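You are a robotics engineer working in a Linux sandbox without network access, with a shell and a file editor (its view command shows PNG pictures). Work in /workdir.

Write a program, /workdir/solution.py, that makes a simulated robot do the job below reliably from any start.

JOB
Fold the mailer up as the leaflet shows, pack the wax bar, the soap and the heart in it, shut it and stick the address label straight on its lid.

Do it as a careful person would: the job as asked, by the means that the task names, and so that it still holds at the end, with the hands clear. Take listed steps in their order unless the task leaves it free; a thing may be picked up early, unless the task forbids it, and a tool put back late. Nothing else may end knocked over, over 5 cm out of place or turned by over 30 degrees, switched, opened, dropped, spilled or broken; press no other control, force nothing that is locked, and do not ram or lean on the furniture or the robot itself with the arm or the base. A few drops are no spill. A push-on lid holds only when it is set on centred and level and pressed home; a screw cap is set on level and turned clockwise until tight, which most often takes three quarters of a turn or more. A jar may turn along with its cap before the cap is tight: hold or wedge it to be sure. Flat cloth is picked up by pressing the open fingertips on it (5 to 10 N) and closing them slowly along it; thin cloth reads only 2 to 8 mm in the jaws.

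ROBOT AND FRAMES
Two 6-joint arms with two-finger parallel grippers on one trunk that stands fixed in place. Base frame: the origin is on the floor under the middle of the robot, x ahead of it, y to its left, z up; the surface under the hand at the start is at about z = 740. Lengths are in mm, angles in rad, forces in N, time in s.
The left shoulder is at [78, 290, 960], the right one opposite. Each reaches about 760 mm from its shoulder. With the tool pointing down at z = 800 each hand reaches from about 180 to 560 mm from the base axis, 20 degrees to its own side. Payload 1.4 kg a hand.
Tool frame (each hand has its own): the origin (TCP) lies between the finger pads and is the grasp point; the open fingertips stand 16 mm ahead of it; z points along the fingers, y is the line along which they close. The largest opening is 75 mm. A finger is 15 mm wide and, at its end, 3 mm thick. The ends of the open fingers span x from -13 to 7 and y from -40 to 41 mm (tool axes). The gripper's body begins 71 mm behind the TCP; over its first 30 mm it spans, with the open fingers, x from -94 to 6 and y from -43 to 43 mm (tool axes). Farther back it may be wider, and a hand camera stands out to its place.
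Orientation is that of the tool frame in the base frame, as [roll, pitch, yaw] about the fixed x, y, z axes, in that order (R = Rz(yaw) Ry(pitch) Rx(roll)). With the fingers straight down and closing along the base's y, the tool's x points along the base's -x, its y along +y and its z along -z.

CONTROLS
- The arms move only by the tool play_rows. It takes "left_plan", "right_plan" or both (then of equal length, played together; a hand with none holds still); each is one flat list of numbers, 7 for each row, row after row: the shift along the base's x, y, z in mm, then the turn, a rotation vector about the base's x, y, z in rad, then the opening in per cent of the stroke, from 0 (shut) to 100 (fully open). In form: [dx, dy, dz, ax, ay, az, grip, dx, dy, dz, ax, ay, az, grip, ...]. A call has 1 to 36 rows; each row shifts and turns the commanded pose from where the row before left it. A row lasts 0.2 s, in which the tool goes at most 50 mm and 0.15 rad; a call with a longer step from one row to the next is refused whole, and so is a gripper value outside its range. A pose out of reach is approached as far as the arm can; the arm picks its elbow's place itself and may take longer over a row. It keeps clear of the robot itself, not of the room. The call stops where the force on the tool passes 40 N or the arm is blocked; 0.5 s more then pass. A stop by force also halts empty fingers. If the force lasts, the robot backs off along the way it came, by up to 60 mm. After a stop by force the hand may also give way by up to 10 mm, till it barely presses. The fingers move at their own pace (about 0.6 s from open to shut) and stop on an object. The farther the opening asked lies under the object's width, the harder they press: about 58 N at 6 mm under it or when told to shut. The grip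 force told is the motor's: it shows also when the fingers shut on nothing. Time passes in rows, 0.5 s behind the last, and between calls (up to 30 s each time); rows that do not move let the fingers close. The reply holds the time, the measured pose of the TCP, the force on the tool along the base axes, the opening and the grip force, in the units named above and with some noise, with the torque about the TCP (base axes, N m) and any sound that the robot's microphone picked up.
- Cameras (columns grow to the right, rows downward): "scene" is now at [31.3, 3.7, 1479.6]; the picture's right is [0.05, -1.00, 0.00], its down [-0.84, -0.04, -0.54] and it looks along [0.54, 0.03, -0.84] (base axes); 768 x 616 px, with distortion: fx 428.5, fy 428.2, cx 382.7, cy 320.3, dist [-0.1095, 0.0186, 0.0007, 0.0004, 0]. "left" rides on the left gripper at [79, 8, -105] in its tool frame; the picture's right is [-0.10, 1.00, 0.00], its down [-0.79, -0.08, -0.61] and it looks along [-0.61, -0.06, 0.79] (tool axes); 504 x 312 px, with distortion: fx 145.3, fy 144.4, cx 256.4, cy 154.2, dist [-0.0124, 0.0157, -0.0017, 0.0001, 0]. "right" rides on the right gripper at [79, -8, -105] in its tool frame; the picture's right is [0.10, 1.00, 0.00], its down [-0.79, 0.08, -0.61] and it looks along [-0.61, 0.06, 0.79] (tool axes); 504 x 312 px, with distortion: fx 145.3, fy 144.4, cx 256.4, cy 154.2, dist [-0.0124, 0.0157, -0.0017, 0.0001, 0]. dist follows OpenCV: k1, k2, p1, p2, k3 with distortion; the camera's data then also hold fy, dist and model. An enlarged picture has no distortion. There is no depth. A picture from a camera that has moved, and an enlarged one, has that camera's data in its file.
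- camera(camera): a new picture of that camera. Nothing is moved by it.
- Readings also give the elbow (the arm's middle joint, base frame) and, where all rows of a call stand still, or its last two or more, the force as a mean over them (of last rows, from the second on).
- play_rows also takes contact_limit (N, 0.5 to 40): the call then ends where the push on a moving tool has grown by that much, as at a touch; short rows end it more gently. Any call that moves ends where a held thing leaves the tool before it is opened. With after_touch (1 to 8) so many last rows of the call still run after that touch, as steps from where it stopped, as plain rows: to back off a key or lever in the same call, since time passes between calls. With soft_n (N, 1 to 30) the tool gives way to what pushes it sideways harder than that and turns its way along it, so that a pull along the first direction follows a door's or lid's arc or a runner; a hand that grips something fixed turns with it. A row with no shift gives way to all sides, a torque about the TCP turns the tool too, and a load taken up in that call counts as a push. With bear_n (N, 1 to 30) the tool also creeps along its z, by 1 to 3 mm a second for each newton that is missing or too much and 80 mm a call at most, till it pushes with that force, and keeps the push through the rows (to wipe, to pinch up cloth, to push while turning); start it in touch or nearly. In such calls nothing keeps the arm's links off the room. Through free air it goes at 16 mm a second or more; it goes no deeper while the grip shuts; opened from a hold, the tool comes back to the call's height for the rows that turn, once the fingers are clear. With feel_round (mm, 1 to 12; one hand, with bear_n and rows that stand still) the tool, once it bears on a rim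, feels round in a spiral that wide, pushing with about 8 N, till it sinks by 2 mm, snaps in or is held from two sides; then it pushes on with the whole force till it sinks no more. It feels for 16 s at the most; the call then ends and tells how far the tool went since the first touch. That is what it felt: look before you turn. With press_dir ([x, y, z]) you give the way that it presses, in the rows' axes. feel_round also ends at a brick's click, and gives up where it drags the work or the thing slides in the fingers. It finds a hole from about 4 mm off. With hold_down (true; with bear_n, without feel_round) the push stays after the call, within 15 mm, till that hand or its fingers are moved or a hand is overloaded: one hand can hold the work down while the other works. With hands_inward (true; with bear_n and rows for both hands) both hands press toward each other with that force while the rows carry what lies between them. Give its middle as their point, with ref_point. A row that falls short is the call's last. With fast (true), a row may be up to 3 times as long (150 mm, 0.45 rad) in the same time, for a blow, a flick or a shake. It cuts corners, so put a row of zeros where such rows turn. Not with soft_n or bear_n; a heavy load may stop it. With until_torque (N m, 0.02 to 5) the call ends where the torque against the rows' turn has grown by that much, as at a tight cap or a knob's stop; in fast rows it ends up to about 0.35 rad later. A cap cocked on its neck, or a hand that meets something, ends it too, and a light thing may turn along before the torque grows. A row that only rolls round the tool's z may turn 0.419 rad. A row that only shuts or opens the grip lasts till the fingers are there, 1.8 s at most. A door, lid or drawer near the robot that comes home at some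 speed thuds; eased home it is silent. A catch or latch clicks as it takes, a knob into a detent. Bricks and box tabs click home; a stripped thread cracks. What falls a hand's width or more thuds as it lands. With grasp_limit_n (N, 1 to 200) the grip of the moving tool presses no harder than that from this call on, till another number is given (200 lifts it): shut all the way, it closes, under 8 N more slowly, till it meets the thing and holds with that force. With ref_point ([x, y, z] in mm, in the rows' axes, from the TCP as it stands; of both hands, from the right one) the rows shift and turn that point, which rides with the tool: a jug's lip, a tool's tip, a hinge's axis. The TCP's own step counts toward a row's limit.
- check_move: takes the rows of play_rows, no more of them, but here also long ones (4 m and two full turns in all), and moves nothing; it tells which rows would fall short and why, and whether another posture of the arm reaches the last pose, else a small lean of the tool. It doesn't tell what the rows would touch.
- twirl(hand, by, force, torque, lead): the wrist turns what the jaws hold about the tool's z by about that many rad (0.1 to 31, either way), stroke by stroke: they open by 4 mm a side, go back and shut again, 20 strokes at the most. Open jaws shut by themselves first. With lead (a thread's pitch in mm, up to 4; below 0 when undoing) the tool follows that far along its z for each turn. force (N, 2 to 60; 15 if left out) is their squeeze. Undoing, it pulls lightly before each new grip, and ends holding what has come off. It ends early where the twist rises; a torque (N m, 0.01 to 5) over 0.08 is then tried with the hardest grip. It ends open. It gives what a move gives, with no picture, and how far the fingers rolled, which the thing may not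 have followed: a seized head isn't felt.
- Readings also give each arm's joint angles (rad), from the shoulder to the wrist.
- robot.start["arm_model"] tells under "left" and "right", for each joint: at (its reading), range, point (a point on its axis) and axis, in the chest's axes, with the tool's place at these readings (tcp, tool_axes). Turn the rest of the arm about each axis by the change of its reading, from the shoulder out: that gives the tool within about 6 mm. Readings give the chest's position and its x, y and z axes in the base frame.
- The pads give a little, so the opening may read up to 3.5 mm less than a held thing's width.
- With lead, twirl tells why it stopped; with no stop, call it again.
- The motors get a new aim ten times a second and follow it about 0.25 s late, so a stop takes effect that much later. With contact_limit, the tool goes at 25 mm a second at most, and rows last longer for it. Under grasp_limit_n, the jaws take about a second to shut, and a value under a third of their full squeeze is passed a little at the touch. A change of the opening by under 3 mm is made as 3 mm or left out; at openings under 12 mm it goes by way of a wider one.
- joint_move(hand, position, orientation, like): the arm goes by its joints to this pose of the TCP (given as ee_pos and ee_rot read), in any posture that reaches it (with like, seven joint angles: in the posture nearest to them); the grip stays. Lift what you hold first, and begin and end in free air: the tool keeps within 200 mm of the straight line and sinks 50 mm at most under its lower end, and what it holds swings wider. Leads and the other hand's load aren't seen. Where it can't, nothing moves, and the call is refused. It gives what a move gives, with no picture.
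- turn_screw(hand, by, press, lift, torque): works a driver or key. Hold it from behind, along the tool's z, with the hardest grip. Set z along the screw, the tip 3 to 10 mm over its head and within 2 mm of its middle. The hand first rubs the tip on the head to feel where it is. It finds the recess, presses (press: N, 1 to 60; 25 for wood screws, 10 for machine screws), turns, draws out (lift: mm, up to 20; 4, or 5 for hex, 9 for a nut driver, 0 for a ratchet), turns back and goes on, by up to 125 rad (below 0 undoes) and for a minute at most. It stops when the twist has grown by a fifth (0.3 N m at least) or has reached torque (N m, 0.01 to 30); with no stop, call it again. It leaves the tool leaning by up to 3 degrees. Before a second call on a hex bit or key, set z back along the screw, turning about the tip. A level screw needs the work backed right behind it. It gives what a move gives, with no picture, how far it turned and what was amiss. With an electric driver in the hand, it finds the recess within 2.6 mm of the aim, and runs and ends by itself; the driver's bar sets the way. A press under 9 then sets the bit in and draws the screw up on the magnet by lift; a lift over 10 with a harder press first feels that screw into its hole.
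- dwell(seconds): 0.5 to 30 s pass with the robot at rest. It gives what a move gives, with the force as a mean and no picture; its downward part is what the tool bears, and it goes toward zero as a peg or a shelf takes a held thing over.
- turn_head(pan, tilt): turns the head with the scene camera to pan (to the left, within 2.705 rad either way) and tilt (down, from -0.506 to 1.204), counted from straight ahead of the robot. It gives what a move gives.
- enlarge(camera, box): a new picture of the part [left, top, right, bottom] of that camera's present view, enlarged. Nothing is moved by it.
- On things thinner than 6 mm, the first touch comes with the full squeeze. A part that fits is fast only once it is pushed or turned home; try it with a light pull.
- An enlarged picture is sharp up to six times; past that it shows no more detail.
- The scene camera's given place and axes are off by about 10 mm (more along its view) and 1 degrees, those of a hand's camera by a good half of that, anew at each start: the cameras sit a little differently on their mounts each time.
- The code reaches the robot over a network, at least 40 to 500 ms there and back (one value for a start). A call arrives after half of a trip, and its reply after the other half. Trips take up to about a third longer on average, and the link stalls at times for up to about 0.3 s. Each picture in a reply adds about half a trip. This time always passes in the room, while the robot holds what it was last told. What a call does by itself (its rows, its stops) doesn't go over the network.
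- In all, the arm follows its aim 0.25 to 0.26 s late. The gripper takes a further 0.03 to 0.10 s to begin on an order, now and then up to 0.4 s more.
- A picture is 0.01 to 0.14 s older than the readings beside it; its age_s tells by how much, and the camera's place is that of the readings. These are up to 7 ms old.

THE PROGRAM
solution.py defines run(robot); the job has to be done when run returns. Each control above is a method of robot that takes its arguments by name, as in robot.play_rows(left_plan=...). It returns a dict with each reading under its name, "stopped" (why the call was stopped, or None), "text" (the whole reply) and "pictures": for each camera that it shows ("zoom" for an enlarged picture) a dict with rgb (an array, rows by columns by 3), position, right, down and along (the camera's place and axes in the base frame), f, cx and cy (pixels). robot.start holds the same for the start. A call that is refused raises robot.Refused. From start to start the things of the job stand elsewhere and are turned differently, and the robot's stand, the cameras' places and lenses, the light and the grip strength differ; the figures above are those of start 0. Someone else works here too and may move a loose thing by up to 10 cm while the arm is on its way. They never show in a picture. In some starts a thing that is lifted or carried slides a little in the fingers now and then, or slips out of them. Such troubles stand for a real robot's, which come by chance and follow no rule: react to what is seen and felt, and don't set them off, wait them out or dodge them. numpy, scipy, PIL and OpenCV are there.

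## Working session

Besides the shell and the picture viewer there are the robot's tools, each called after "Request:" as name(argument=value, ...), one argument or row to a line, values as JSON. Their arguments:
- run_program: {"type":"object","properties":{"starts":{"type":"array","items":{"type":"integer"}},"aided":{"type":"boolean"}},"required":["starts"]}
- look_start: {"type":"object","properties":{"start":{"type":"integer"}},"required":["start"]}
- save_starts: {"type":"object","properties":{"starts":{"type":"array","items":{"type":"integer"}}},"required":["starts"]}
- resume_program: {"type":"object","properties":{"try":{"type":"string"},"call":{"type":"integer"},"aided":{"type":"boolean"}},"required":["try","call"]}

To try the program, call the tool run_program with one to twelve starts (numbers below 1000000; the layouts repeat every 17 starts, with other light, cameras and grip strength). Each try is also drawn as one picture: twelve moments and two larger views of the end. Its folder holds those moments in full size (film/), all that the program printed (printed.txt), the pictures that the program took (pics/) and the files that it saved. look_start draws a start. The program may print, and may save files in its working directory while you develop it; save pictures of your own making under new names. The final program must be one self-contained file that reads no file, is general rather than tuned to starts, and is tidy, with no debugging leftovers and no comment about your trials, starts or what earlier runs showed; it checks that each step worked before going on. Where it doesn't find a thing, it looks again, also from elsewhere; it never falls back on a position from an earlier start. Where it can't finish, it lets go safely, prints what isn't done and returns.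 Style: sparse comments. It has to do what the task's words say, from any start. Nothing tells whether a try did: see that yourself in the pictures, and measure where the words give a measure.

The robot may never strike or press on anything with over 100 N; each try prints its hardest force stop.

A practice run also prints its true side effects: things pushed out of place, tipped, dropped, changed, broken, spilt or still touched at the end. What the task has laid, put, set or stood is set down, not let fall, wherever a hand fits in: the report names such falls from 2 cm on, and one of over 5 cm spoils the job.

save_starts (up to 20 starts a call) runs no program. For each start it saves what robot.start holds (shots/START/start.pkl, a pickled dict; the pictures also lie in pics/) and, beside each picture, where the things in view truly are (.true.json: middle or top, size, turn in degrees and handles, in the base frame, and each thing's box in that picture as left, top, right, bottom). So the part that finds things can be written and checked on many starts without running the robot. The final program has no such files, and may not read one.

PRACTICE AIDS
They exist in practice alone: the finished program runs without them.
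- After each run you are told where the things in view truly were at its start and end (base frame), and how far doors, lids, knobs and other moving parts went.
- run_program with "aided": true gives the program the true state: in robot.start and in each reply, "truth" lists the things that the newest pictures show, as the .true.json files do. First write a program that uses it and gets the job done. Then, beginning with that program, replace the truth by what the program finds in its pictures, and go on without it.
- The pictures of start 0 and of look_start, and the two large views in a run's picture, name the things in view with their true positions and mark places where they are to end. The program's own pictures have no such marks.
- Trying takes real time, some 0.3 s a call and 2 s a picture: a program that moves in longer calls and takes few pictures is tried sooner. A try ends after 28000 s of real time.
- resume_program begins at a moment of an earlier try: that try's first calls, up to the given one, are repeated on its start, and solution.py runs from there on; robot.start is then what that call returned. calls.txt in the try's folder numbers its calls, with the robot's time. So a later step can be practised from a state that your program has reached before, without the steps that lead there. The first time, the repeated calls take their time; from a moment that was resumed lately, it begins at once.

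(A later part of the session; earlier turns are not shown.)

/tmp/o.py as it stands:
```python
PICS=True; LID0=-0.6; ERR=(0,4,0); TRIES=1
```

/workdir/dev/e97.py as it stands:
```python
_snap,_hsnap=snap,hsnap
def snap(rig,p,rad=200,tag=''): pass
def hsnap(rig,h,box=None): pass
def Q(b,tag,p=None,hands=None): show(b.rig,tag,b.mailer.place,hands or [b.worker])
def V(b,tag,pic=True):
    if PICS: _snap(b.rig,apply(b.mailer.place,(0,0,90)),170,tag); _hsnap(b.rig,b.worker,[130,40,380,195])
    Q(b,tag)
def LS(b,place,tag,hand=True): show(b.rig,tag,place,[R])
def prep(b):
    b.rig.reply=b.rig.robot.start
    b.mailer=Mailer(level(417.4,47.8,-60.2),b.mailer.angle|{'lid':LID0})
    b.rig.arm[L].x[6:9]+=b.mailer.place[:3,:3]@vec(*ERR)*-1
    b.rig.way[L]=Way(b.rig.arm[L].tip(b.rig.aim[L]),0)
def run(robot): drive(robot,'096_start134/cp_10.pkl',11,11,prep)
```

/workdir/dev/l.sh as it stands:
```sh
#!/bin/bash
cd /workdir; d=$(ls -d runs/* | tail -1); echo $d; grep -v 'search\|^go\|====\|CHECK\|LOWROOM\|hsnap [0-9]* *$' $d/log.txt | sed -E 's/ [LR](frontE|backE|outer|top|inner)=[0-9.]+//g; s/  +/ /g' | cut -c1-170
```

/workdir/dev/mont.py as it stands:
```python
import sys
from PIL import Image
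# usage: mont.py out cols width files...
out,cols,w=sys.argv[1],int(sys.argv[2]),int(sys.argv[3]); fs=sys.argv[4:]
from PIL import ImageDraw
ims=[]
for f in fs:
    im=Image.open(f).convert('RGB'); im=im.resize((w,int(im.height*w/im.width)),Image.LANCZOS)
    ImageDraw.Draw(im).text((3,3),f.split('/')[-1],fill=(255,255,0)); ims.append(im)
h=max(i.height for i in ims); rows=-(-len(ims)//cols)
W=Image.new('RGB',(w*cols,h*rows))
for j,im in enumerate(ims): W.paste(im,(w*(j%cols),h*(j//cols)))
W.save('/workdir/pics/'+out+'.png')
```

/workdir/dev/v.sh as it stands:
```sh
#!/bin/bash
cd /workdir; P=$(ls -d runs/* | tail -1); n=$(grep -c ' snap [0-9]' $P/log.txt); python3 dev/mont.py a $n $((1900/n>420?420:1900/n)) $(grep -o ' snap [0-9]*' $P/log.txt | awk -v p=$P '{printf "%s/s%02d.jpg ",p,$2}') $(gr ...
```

```bash
cd /workdir && dev/l.sh
```

```text
runs/100_start134
look 0.65 [417.5 48.0 -60.3] front=88.7 back=89.5 lid=-0.6 tuck=48.0 Lwing=88.5 Rwing=90.4 tuck flap=48 Llid wing=88 Rlid wing=87 back=89 @=(418, 34, 741, -63, 0)
501 snap 1 pushed tuck flap=88 lid=43 front=90 back=91 @=(421, 54, 741, -65, 0)
502 hsnap 2 tuck flap=69 lid=41 @=(441, 53, 741, -66, 0)
502 pushed L[-14.3 25.5 163.4] e[ -4.3 -16.2 3.1] f[ 1.2 2.3 -5.8] g58.9
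504 snap 3 wedged lid=39 @=(461, 48, 741, -67, 0)
505 wedged L[-20.3 25.6 147.7] e[-10.3 -11.6 -7.3] f[ 1.7 2.2 -3.2] g40.0
507 snap 5 led tuck flap=62 lid=79 Rlid wing=89 @=(463, 49, 741, -67, 0)
508 led L[-17.7 -31.5 70.5] e[ -7.7 0.4 -12.6] f[ 0.8 -0.3 0.4] g40.0
510 snap 7 swung tuck flap=54 lid=76 @=(464, 49, 741, -67, 0)
511 swung L[-14.2 -42. 76.5] e[-5.9 -5.2 -9.5] f[ 0.5 -0.2 -0.4] g43.1
513 snap 9 down lid=84 @=(470, 52, 741, -68, 0)
514 down L[-17.1 -57.3 40.7] e[ -9.6 -5.8 -12.9] f[ 0.4 0.2 -0.9] g61.7
515 f L[-30.7 -67.4 25.4] e[-23.2 -15.8 -28.2] f[ 0.3 0.3 -0.8] g61.7
516 f L[-44.1 -73.1 12.2] e[-36.6 -21.5 -41.4] f[ 0.2 -0.1 -3. ] g61.4
518 off L[-50.9 -75. 88.9] e[-2.2 4.7 -1.9] f[ 0.6 -0.4 0.9] g61.7
look 0.45 [468.3 68.9 -66.1] front=88.7 back=89.5 lid=90.5 tuck=89.0 Lwing=88.5 Rwing=90.4 @=(471, 53, 741, -68, 0)
lid 56.4
RETRY the lid doesn't stay shut
FAILED Traceback (most recent call last):
 File "solution.py", line 2297, in drive
 ~~~~~~~~~^^^^^^^^^
 File "solution.py", line 2173, in carry_out
 raise Failed("it failed again and again")
<run_path>.Failed: it failed again and again
```

```bash
cd /workdir; cp /tmp/solution_095.py solution.py; ls runs | tail -3; dev/v.sh
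```

```text
098_start134
099_start134
100_start134
```

View /workdir/pics/a.png

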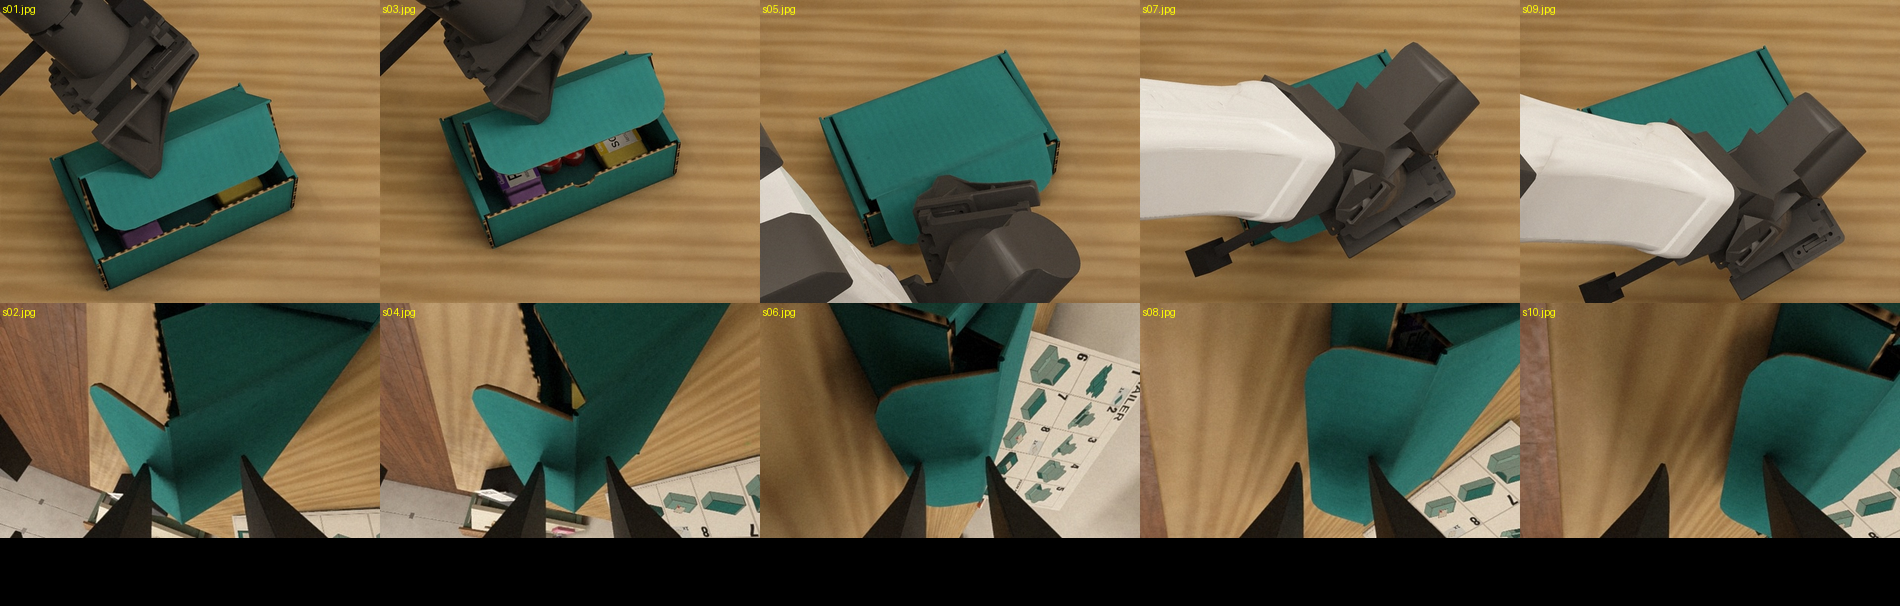

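```bash
cd /workdir; cat src/shut.py; cmp solution.py /tmp/solution_095.py && echo same
```

```text
def fold_tuck(b):
    rig, hand, a = b.rig, b.worker, b.mailer.angle
    flat = inv(b.mailer.bent({"back": 90, "lid": 0, "tuck": 0}).poses()["tuck"]) @ b.way((50, 59, 211), (50, 0, 0)).t

    def at(tuck, lid=0.0):
        return b.mailer.bent({"tuck": tuck, "lid": a["lid"] + lid}).poses()["tuck"] @ flat

    b.go(hand, Way(backed(at(a["tuck"]), 30, 15), 40))
    rig.move({hand: at(a["tuck"])}, 12)
    rig.grip(hand, 0, grasp_limit_n=25); Q(b, 'pinch', (0, 40, 190))
    rig.move({hand: [at(tuck, -tuck / 12) for tuck in np.linspace(a["tuck"], 93, 8)]}, 10)
    rig.ask("dwell", seconds=3); Q(b, 'over', (0, 40, 190)); S(b, 'over', (0, 20, 130))
    rig.move({hand: [at(75, -3), at(50)]}, 12); Q(b, 'back', (0, 40, 190))
    b.leave(hand, 35, 15, gap=40)
    a["tuck"] = 45


def twist_wing(b):
    """Breaks the wing's crease in a pinch: a push on the flat wing would bend the lid instead."""
    rig, hand, now = b.rig, b.worker, b.mailer.angle[b.name("wing")]
    flat = b.push("wing", {"wing": 0}, (124, 192, CARD / 2), (57, -b.mailer.angle["lid"], 0)).t

    def at(angle):
        return about(b.mailer.crease(b.name("wing")), angle) @ flat

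    b.go(hand, Way(backed(at(now), 40), 44))
    rig.move({hand: at(now)}, 12)
    rig.grip(hand, 0, grasp_limit_n=25); Q(b, 'pinch', (87 * b.side, 30, 130))
    rig.move({hand: [at(a) for a in np.linspace(now, 78, 6)] + [Way()] * 3}, 10); Q(b, 'twist', (87 * b.side, 30, 130))
    rig.move({hand: [at(55), at(38), Way(gap=30), Way(), backed(at(38), 40)]}, 12); Q(b, 'free', (87 * b.side, 30, 130))
    b.mailer.angle[b.name("wing")] = 35


def fold_wing(b, most):
    rig, hand = b.rig, b.worker

    def at(angle, force=0.0):
        tilt = curve(angle, {-25: 8, 0: 12, 30: 10, 120: -20, 155: -38})
        return b.push("wing", {"wing": angle}, (133, 180, -2), (57, tilt, 0), force)

    if b.mailer.angle[b.name("wing")] < 30:
        twist_wing(b)
    now = b.mailer.angle[b.name("wing")]
    b.go(hand, Way(backed(at(now - 30).t, 35), 0))
    rig.move({hand: [at(now - 30), at(now, 0.7)]}, 12)
    b.fold(hand, [at(a, curve(a, {45: 1.5, 75: 2.6, 100: 1.9})) for a in (*range(50, most - 7, 15), most) if a > now]); S(b, 'wing', (0, 20, 130))
    rig.move({hand: [at(a) for a in (most - 12, 120, 95)] + [backed(at(80).t, 30, 10)]}, 14); Q(b, 'rest', (87 * b.side, 30, 130))
    b.mailer.angle[b.name("wing")] = 90


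def lead_lid(b):
    """Wedges the corner of lid and tuck between the fingers and leads it down, the tuck behind the front wall."""
    rig, hand = b.rig, b.worker

    def corner(lid, tuck, across=0.0, along=0.0, gap=None):
        """The front finger on the tuck, pushing across and along the lid, and the rear one on the lid or a gap away."""
        def tips(angle):
            angles = {"lid": lid, "tuck": angle}
            return b.on("lid", (10, 210.9, 0), angles)[0], b.on("tuck", (10, 278.9, 0), angles)[0]

        rear, front = tips(max(tuck, 112))
        span, normal = rear - front, b.on("lid", Z, {"lid": lid})[1]
        gap = gap or np.linalg.norm(span)
        force, slope = across * normal + along * np.cross(X, normal), math.degrees(math.atan2(span[2], span[1]))
        way = b.way(tips(tuck)[1] + gap / 2 * unit(span), (33, 0, 0), force, gap)
        way.t = pose(way.t[:3, 3], turn(b.mailer.place[:3, 0], slope) @ way.t[:3, :3])
        return way

    lid = b.mailer.angle["lid"]
    b.approach(hand, Way(backed(corner(lid, 22, gap=66).t, 10, 10), 66))
    rig.move({hand: [corner(lid, 35, gap=66), corner(lid + 1, 60, 0.5, 1.5, 66), corner(lid + 3, 85, 0, 3, 64), corner(lid + 4, 106, 0, 4, 58)]}, 8); V(b, 'pushed', False)
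    rig.move({hand: [corner(lid + 4, 112, 0, 4)] * 3 + [corner(lid + 4, 121, 0, 3)] * 5}, grasp_limit_n=25); V(b, 'wedged', False)
    rig.move({hand: [corner(a, 121, 2.2, curve(a, {20: 3.0, 60: 1.5})) for a in np.linspace(lid + 4, 68, 7)[1:]]}, 6); V(b, 'led', False)


def press_lid(b):
    """Presses the lid with the rear finger while the front one clears the front wall. Tells whether it went home."""
    rig, hand = b.rig, b.worker

    def pressing(lid, force, gap=62):
        return b.push("lid", {"lid": lid}, (10, 205, 0), (22, -25, 0), force, gap=gap, off=(0, -gap / 2, 0))

    if b.parked(hand):
        b.approach(hand, pressing(45, 0))
    else:
        rig.move({hand: pressing(70, 2.5, 42)}, 6); V(b, 'swung', False)
    rig.move({hand: [pressing(a, f) for a, f in ((71, 2.5), (72, 2.5), (80, 3.5), (90, 4))]}, 6); V(b, 'down', False)
    for f in (8, 14):
        rig.move({hand: Way(force=-f * Z)}); Q(b, 'f', (0, -50, 60))
    rig.ask("dwell", seconds=3)
    height = rig.tip(hand)[2] - TABLE
    b.leave(hand); Q(b, 'off', (0, -50, 60))
    return height < 60
same
```

```bash
cd /workdir; cat dev/e97.py; cat dev/b.sh dev/l.sh dev/v.sh
```

```text
_snap,_hsnap=snap,hsnap
def snap(rig,p,rad=200,tag=''): pass
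def hsnap(rig,h,box=None): pass
def Q(b,tag,p=None,hands=None): show(b.rig,tag,b.mailer.place,hands or [b.worker])
def V(b,tag,pic=True):
    if PICS: _snap(b.rig,apply(b.mailer.place,(0,0,90)),170,tag); _hsnap(b.rig,b.worker,[130,40,380,195])
    Q(b,tag)
def LS(b,place,tag,hand=True): show(b.rig,tag,place,[R])
def prep(b):
    b.rig.reply=b.rig.robot.start
    b.mailer=Mailer(level(417.4,47.8,-60.2),b.mailer.angle|{'lid':LID0})
    b.rig.arm[L].x[6:9]+=b.mailer.place[:3,:3]@vec(*ERR)*-1
    b.rig.way[L]=Way(b.rig.arm[L].tip(b.rig.aim[L]),0)
def run(robot): drive(robot,'096_start134/cp_10.pkl',11,11,prep)
#!/bin/bash
cd /workdir; cat $(cat dev/order.txt) dev/dev.py "$@" > solution.py; python3 -m py_compile solution.py
#!/bin/bash
cd /workdir; d=$(ls -d runs/* | tail -1); echo $d; grep -v 'search\|^go\|====\|CHECK\|LOWROOM\|hsnap [0-9]* *$' $d/log.txt | sed -E 's/ [LR](frontE|backE|outer|top|inner)=[0-9.]+//g; s/  +/ /g' | cut -c1-170
#!/bin/bash
cd /workdir; P=$(ls -d runs/* | tail -1); n=$(grep -c ' snap [0-9]' $P/log.txt); python3 dev/mont.py a $n $((1900/n>420?420:1900/n)) $(grep -o ' snap [0-9]*' $P/log.txt | awk -v p=$P '{printf "%s/s%02d.jpg ",p,$2}') $(grep -o 'hsnap [0-9]*' $P/log.txt | awk -v p=$P '{printf "%s/s%02d.jpg ",p,$2}')
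```

```bash
cd /workdir; cat src/bench.py src/main.py
```

```text
def backed(t, back, up=0.0):
    return shifted(t @ pose((0, 0, -back)), up * Z)


def about(crease, angle):
    return crease @ pose((0, 0, 0), turn(Y, -angle)) @ inv(crease)


def lies_at(mailer, place, within):
    off, turned = np.linalg.norm(mailer.place[:3, 3] - place[:3, 3]), wrap(yaw_of(mailer.place) - yaw_of(place))
    return off < within and abs(turned) < within / 2


def curve(x, table):
    values = np.array(list(table.values()), float)
    return np.apply_along_axis(lambda column: np.interp(x, list(table), column), 0, values)


def postures(path):
    for a, b in zip(path, path[1:]):
        yield from (a + (b - a) * s for s in np.linspace(1, 0, int(np.abs(b - a).max() * 10) + 2)[:-1])


class Bench:
    """The mailer as last seen, and the hands' ways in its coordinates. With side -1, left and right are swapped."""

    def __init__(self, rig, mailer, edge, left_edge):
        self.rig, self.mailer, self.edge, self.left_edge = rig, mailer, edge, left_edge
        self.tries = self.misses = 0
        self.turn_to(R)

    def turn_to(self, hand):
        self.worker, self.holder, self.side = hand, OTHER[hand], -SIDE[hand]

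    def way(self, p, lean, force=(0, 0, 0), gap=0.0, off=(0, 0, 0)):
        s, place = self.side, self.mailer.place
        t = hand_pose(vec(s, 1, 1) * p, s * lean[0], lean[1], 90 + s * (lean[2] - 90))
        return Way(place @ t @ pose(-vec(1, s, 1) * off), gap, place[:3, :3] @ (vec(s, 1, 1) * force))

    def name(self, part):
        return part if part in PANELS else self.worker + " " + part

    def on(self, part, p, angles):
        """The point p of the flat blank, and the part's inward normal, with the creases at these angles."""
        flip = vec(self.side, 1, 1)
        bent = self.mailer.angle | {self.name(n): a for n, a in angles.items()}
        t = Mailer(np.eye(4), bent).poses()[self.name(part)]
        return flip * apply(t, flip * p), flip * t[:3, 2]

    def push(self, part, angles, p, lean, force=0.0, **more):
        """The fingertips at the point p of a part as it stands at these angles, pushing it on."""
        point, normal = self.on(part, p, angles)
        return self.way(point, lean, force * normal, **more)

    def fold(self, hand, ways, hold=4.0):
        """Pushes along the ways, harder where the fingertips are pushed aside, and holds the last."""
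        rig, extra = self.rig, np.zeros(3)
        for way in ways:
            rig.move({hand: Way(way.t, way.gap, way.force + extra)}, 6)
            miss, axis = way.t[:3, 3] - rig.tip(hand), way.t[:3, 2]
            extra = 0.75 * extra + 0.06 * (miss - axis * (miss @ axis))
            extra *= min(1.0, 2.5 / np.linalg.norm(extra))
            if DEEP: rig.close_up(rig.tip(hand), 80); show(rig, 'fold ' + angles(rig.robot)[0], self.mailer.place, [hand])
        if hold:
            rig.ask("dwell", seconds=hold)

    def standing(self):
        """Points on what stands up of the mailer."""
        dots = self.mailer.dots()[::2]
        return np.concatenate([dots[dots[:, 2] > TABLE + 8], [self.mailer.place[:3, 3]]])

    def bring(self, hand, way, load=0):
        """Takes the hand, with a load of that radius, to the way, round the mailer, the other arm and the props."""
        rig, arm = self.rig, self.rig.arm[hand]
        other = Shape(rig.arm[OTHER[hand]], rig.at(OTHER[hand]), rig.width(OTHER[hand]))
        dots, gap = self.standing(), max(way.gap, rig.way[hand].gap, rig.width(hand))

        def room(q):
            shape = Shape(arm, arm.tip(q), gap)
            balls = shape.balls()
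            low = balls[:, 2] - balls[:, 3] - TABLE
            feeder = np.maximum(balls[:, 1] - balls[:, 3] + 260, low - 80)
            leaflet = self.edge + 500 - balls[:, 0] - balls[:, 3]
            near = min(shape.distance(dots).min(), np.linalg.norm(dots - shape.t[:3, 3], axis=1).min() - load)
            return vec(near, shape.apart(other) - 10, shape.off_trunk(), low.min() - 15, min(feeder.min(), leaflet.min()))

        start, end = arm.nearest(rig.way[hand].t), arm.nearest(way.t)
        near = [np.minimum(room(q), 22) - 2 for q in (start, end)]
        dice, best = np.random.RandomState(0), (-1e9, None)
        for i in range(80):
            bend = dice.randn(2, 6) * 0.35 + dice.randn(6) * 0.5 + (0, -0.9, -0.6, 0.9, 0, 0)
            vias = start + (end - start) * np.sort(dice.rand(2, 1), 0) + bend * min(i * 0.03, 0.6)
            vias = np.clip(vias, Q_MIN + (0.1, 0.1, 0.5, 0.1, 0.3, 0.1), Q_MAX - (0.1, 0.1, 0.1, 0.15, 0.3, 0.1))
            path, worst = [start, *vias, end] if i else [start, end], 0.0
            for q in postures(path):
                wanted = np.minimum(np.minimum(*[n + 25 * np.abs(q - e).max() for n, e in zip(near, (start, end))]), 20)
                worst = min(worst, (room(q) - wanted).min())
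                if worst <= best[0]:
                    break
            best = max(best, (worst, path), key=lambda b: b[0])
            if worst == 0:
                break
        if i: log('go', hand, i, best[0])
        return rig.travel({hand: [Way(arm.tip(q), way.gap) for q in best[1][1:-1]] + [way]}, holding=load > 0)

    def go(self, hand, way):
        self.bring(hand, way)
        there = np.linalg.norm(self.rig.tip(hand) - way.t[:3, 3]) < 25
        expect(there and not self.rig.reply["stopped"], "an arm was held up on its way")

    def parked(self, hand):
        return np.linalg.norm(self.rig.tip(hand) - PARK[hand][:3, 3]) < 40

    def unmoved(self):
        """Tells whether the mailer still lies where it did."""
        before = self.mailer
        self.look()
        if not lies_at(self.mailer, before.place, 12):
            return False
        self.mailer = before
        return True

    def approach(self, hand, way):
        self.go(hand, way)
        expect(not self.parked(OTHER[hand]) or self.unmoved(), "the mailer has been moved")

    def press(self, hand, p, lean, force, gap=0.0):
        """Holds the mailer down at p with the shut fingers."""
        down = self.way(p, lean, gap=gap)
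        self.approach(hand, Way(backed(down.t, 20, 60), gap))
        self.rig.move({hand: backed(down.t, 6, 10)})
        self.rig.move({hand: [down, Way(force=-force * Z)]}, 8)

    def leave(self, hand, back=20, up=60, gap=None):
        rig = self.rig
        here = rig.at(hand)
        rig.way[hand] = Way(here, rig.way[hand].gap, rig.force(hand))
        rig.move({hand: [here, Way(gap=gap), backed(here, 12), backed(here, back), backed(here, back, up)]}, 25)

    def park(self, *hands):
        for hand in (hands or HANDS) * 3:
            if not self.parked(hand):
                self.bring(hand, Way(PARK[hand], 0))
                self.rig.catch_up(hand)

    def look(self, *creases, radius=260):
        """Finds the mailer's place and the angles of the given creases, each within its range, anew."""
        rig = self.rig
        view = rig.close_up(apply(self.mailer.place, (0, 30, 60)), radius)
        hidden = arm_mask(view, shapes_now(rig))
        groups = [[self.name(n) for n in c[0].split("+")] for c in creases]

        def fit(mailer):
            mailer = fit_mailer(view, hidden, mailer, [], (14, 8))[0]
            for i, (_, *angles) in enumerate(creases):
                mailer = scan_crease(view, hidden, mailer, groups[i], angles, sum(groups[i + 1:], []))
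            return fit_mailer(view, hidden, mailer, sum(groups, []))

        best = fit(self.mailer)
        if best[1] < 0.7:
            elsewhere = fit(search_mailer(view, hidden, self.mailer)); log('  search', best[1], elsewhere[1], brief(elsewhere[0])[:22])
            best = elsewhere if elsewhere[1] > 1.2 * best[1] else best
        log('look', best[1], brief(best[0]), *angles(rig.robot)); keep(overlay(view, best[0], hidden))
        if best[1] > 0.25:
            self.mailer = best[0]
        else:
            expect(radius < 400, "the mailer is not to be made out")
            self.look(*creases, radius=420)
        return self.mailer.angle

    def carry(self, hand, place, tilt=np.eye(4)):
        """Slides the held mailer to another place and tilts it there. Gives the hand's pose without the tilt."""
        rig, start = self.rig, self.mailer.place
        held = inv(start) @ rig.way[hand].t
        rig.move({hand: [blend(start, place, s) @ held for s in np.linspace(0, 1, 5)] + [place @ tilt @ held]}, 12)
        self.mailer = Mailer(place, self.mailer.angle)
        return place @ held


def survey(rig):
    """Finds the table and the blank, and fits the cameras and the arms to it."""
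    rig.travel({h: Way(PARK[h], 0) for h in HANDS})
    rig.look_at(vec(450, 0, TABLE))
    for _ in range(3):
        blank = find_flat_blank(rig.scene_view())
        view = rig.close_up(apply(blank, (0, 60, 0)), 340)
        if not locate_camera(view, blank, (30, 20, 12, 8, 5, 3, 3))[0]:
            continue
        rig.scene_fix = inv(view.given) @ view.pose
        if all(calibrate_arm(rig, h, blank) for h in HANDS) and lies_at(see_flat(rig), blank, 3):
            break
    else:
        raise Failed("the flat mailer is not to be made out")
    shift = -np.append(np.mean([arm.x[6:8] for arm in rig.arm.values()], 0), 0)
    for hand, arm in rig.arm.items():
        arm.x[6:9] += shift
        rig.way[hand] = Way(shifted(rig.way[hand].t, shift), 0)
    rig.scene.pose = shifted(rig.scene.pose, shift)
    rig.scene_fix = inv(rig.scene.given) @ rig.scene.pose
    edge = find_table_edge(rig.scene); log('survey', edge, find_left_edge(rig.scene, edge), shift, brief(Mailer(blank)))
    return Bench(rig, Mailer(shifted(blank, shift)), edge, find_left_edge(rig.scene, edge))


TRIES = 4
PACKING = level(417, 45, -60)


def back_wall(b):
    if b.mailer.angle["back"] < 10:
        b.mailer = slide_flat(b.rig, see_flat(b.rig), level(max(390, b.edge + 140), -10, 0), b.edge)
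    raise_back(b, 156 + 3 * b.tries)
    b.park()
    angle = b.look(("back", 0, 90), ("left back ear+right back ear", -34, 0))
    expect(angle["back"] > 83.5 - 0.5 * b.tries, "the back wall doesn't stay up")


def front_wall(b):
    raise_front(b)
    b.park()
    expect(b.look(("front", 0, 120), BACK)["front"] > 68, "the front wall doesn't stay up")


def hold_at(b, place, x, press=8, lean=-40):
    if b.parked(b.holder):
        hold_front(b, x, lean)
    move_to(b, place, press)


def move_to(b, place, press):
    b.carry(b.holder, place)
    b.rig.move({b.holder: Way(force=-press * Z)})


def release(b):
    b.leave(b.holder, 30, 40, gap=36)
    b.park(b.holder)


def ears(b, hand, place):
    b.turn_to(hand)
    hold_at(b, place, -58)
    b.look(FRONT, BACK)
    fold_ears(b)
    b.park(hand)
    release(b)
    angle = b.look(FRONT, BACK, ("front ear", -30, 140), BACK_EAR)
    expect(min(angle[b.name("front ear")], angle[b.name("back ear")]) > 82, "an ear doesn't stay in")


def side_wall(b, hand, raised_at, rolled_at):
    b.turn_to(hand)
    outer, rolled = b.name("outer"), ("outer+top+inner", 40, 90)
    if b.mailer.angle[outer] < 30:
        hold_at(b, raised_at, -20)
        if b.look(FRONT, BACK)["back"] < 84:
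            stand_back(b)
        raise_side(b)
        b.park(hand)
        move_to(b, rolled_at, 10)
        b.mailer = b.mailer.bent({b.name("top"): 49, b.name("inner"): 4})
        expect(b.look(("outer", 0, 90), BACK)[outer] > 30, "the outer wall doesn't stay up")
    else:
        hold_at(b, rolled_at, -20, 10)
        b.look(FRONT, BACK)
    for _ in range(3):
        b.rig.clicked &= b.mailer.angle[outer] > 75
        if b.mailer.angle["back"] < 84:
            stand_back(b)
        roll_side(b)
        b.park(hand)
        upright = ("front ear", "back ear") + (("outer", "top", "inner") if b.rig.clicked else ())
        b.mailer = b.mailer.bent({b.name(part): 90 for part in upright})
        if b.look(rolled, BACK)[outer] > 75:
            break
    release(b)
    expect(b.look(FRONT)[outer] > 75, "the inner wall doesn't stay rolled in")
    seat_side(b)
    b.park(hand)
    expect(b.look(rolled, FRONT, BACK)[outer] > 84 and (b.rig.clicked or b.tries > 1), "the tabs haven't clicked home")


def tuck(b):
    b.turn_to(R)
    hold_at(b, level(435, 95, -90), -45, 10, -46)
    b.look(("lid", -10, 10))
    fold_tuck(b)
    b.park(R)
    expect(b.look(LID, ("tuck", 0, 56))["tuck"] > 25, "the tuck doesn't stay folded")
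    b.mailer = b.mailer.bent({"tuck": 48})


def wing(b, hand, place):
    b.turn_to(hand)
    hold_at(b, place, -45, 10, -46)
    b.look(LID)
    fold_wing(b, 158 + 5 * b.tries)
    b.park(hand)
    if hand == L:
        b.carry(b.holder, PACKING)
    release(b)
    expect(b.look(LID, ("wing", 0, 110))[b.name("wing")] > 82, "the wing doesn't stay folded")


def bring_back(b):
    b.turn_to(L)
    if not lies_at(b.mailer, PACKING, 28):
        hold_at(b, PACKING, -45, 8, -46)
        release(b)
        b.look()


def pack(b):
    """Sets the wax bar and the soap down side by side, parts them and sets the heart between them, or else on them."""
    parted = drawn = 0
    for _ in range(14):
        inside = packed(b)
        left = [n for n in GOODS if n not in inside]
        astray = [(at[0], misplaced(n, *at)) for n, at in inside.items() if misplaced(n, *at).any()]
        if not left and (not astray or drawn == 4):
            return
        bring_back(b)
        if not left:
            draw_in(b, *astray[drawn % len(astray)])
            drawn += 1
        elif left[0] != "heart":
            pack_good(b, left[0], {"wax bar": -35, "soap": 33}[left[0]], see_goods(b, left))
        else:
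            low, high = inside["wax bar"][0] + 20.5, inside["soap"][0] - 23.5
            if high - low < 52 and parted < 2:
                make_room(b, (low + high) / 2, 47 + 6 * parted)
                parted += 1
            else:
                pack_good(b, "heart", (low + high) / 2, see_goods(b, left), THICK if high - low < 48 else 7)
        b.look()
    raise Failed("the goods don't stay in the mailer")


def shut(b):
    b.turn_to(L)
    if b.mailer.angle["lid"] < 15:
        bring_back(b)
    if b.mailer.angle["lid"] < 60:
        lead_lid(b)
    down = press_lid(b)
    b.go(L, b.way((110, 0, 190), (45, 0, 0), gap=62))
    from_side = b.rig.hand_view(L, [130, 30, 380, 185])
    hidden = arm_mask(from_side, shapes_now(b.rig))
    b.park()
    b.mailer = b.mailer.bent({"lid": 90.5, "tuck": 89})
    b.look()
    lid = scan_crease(from_side, hidden, b.mailer, ["lid"], (0, 90), ["tuck"]).angle["lid"]; log('lid', lid); keep(overlay(from_side, b.mailer, hidden))
    if lid < 75 or not down:
        b.mailer = b.mailer.bent({"lid": lid, "tuck": curve(lid, {55: 62, 70: 95})})
        raise Failed("the lid doesn't stay shut")


def label(b):
    stick_label(b, take_label(b))


STEPS = (("moving the goods aside", clear_goods),
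         ("raising the back wall", back_wall),
         ("raising the front wall", front_wall),
         ("folding the right ears", ears, R, level(400, 55, -90)),
         ("folding the left ears", ears, L, level(385, 0, -90)),
         ("rolling the left wall", side_wall, L, level(400, 0, -90), level(400, 0, -90)),
         ("rolling the right wall", side_wall, R, level(400, 150, -90), level(400, 60, -90)),
         ("folding the tuck", tuck),
         ("folding the right wing", wing, R, level(390, 50, -90)),
         ("folding the left wing", wing, L, level(380, -45, -90)),
         ("packing the goods", pack),
         ("shutting the lid", shut),
         ("sticking the label on", label),
         ("checking the label", check_label))


def let_go(b):
    rig = b.rig
    if rig.way[L].gap == 0 and rig.width(L) > 35 and b.mailer.angle["left wing"] > 60:
        set_down(b, shifted(rig.way[L].t, (TABLE + 8 - rig.tip(L)[2]) * Z), rig.width(L))
    for hand in (b.worker, b.holder):
        if not b.parked(hand):
            b.leave(hand, 30, 40, gap=min(rig.width(hand) + 20, 75))
            b.park(hand)


def carry_out(b, step, *arguments):
    """Does a step. Where it fails, the hands let go, and it is begun again from what is seen then."""
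    for b.tries in range(TRIES):
        try:
            if b.tries:
                b.look()
            return step(b, *arguments)
        except Exception as failure:
            print("Trouble:", failure); log('RETRY', failure)
            let_go(b)
    raise Failed("it failed again and again")


def run(robot):
    todo = list(STEPS)
    try:
        b = survey(Rig(robot))
        while todo:
            carry_out(b, *todo[0][1:])
            todo.pop(0)
        print("The mailer is folded, packed, shut and labelled.")
    except Exception as failure:
        print(f"Stopped, as {failure}. Not done:", ", ".join(name for name, *_ in todo))
```

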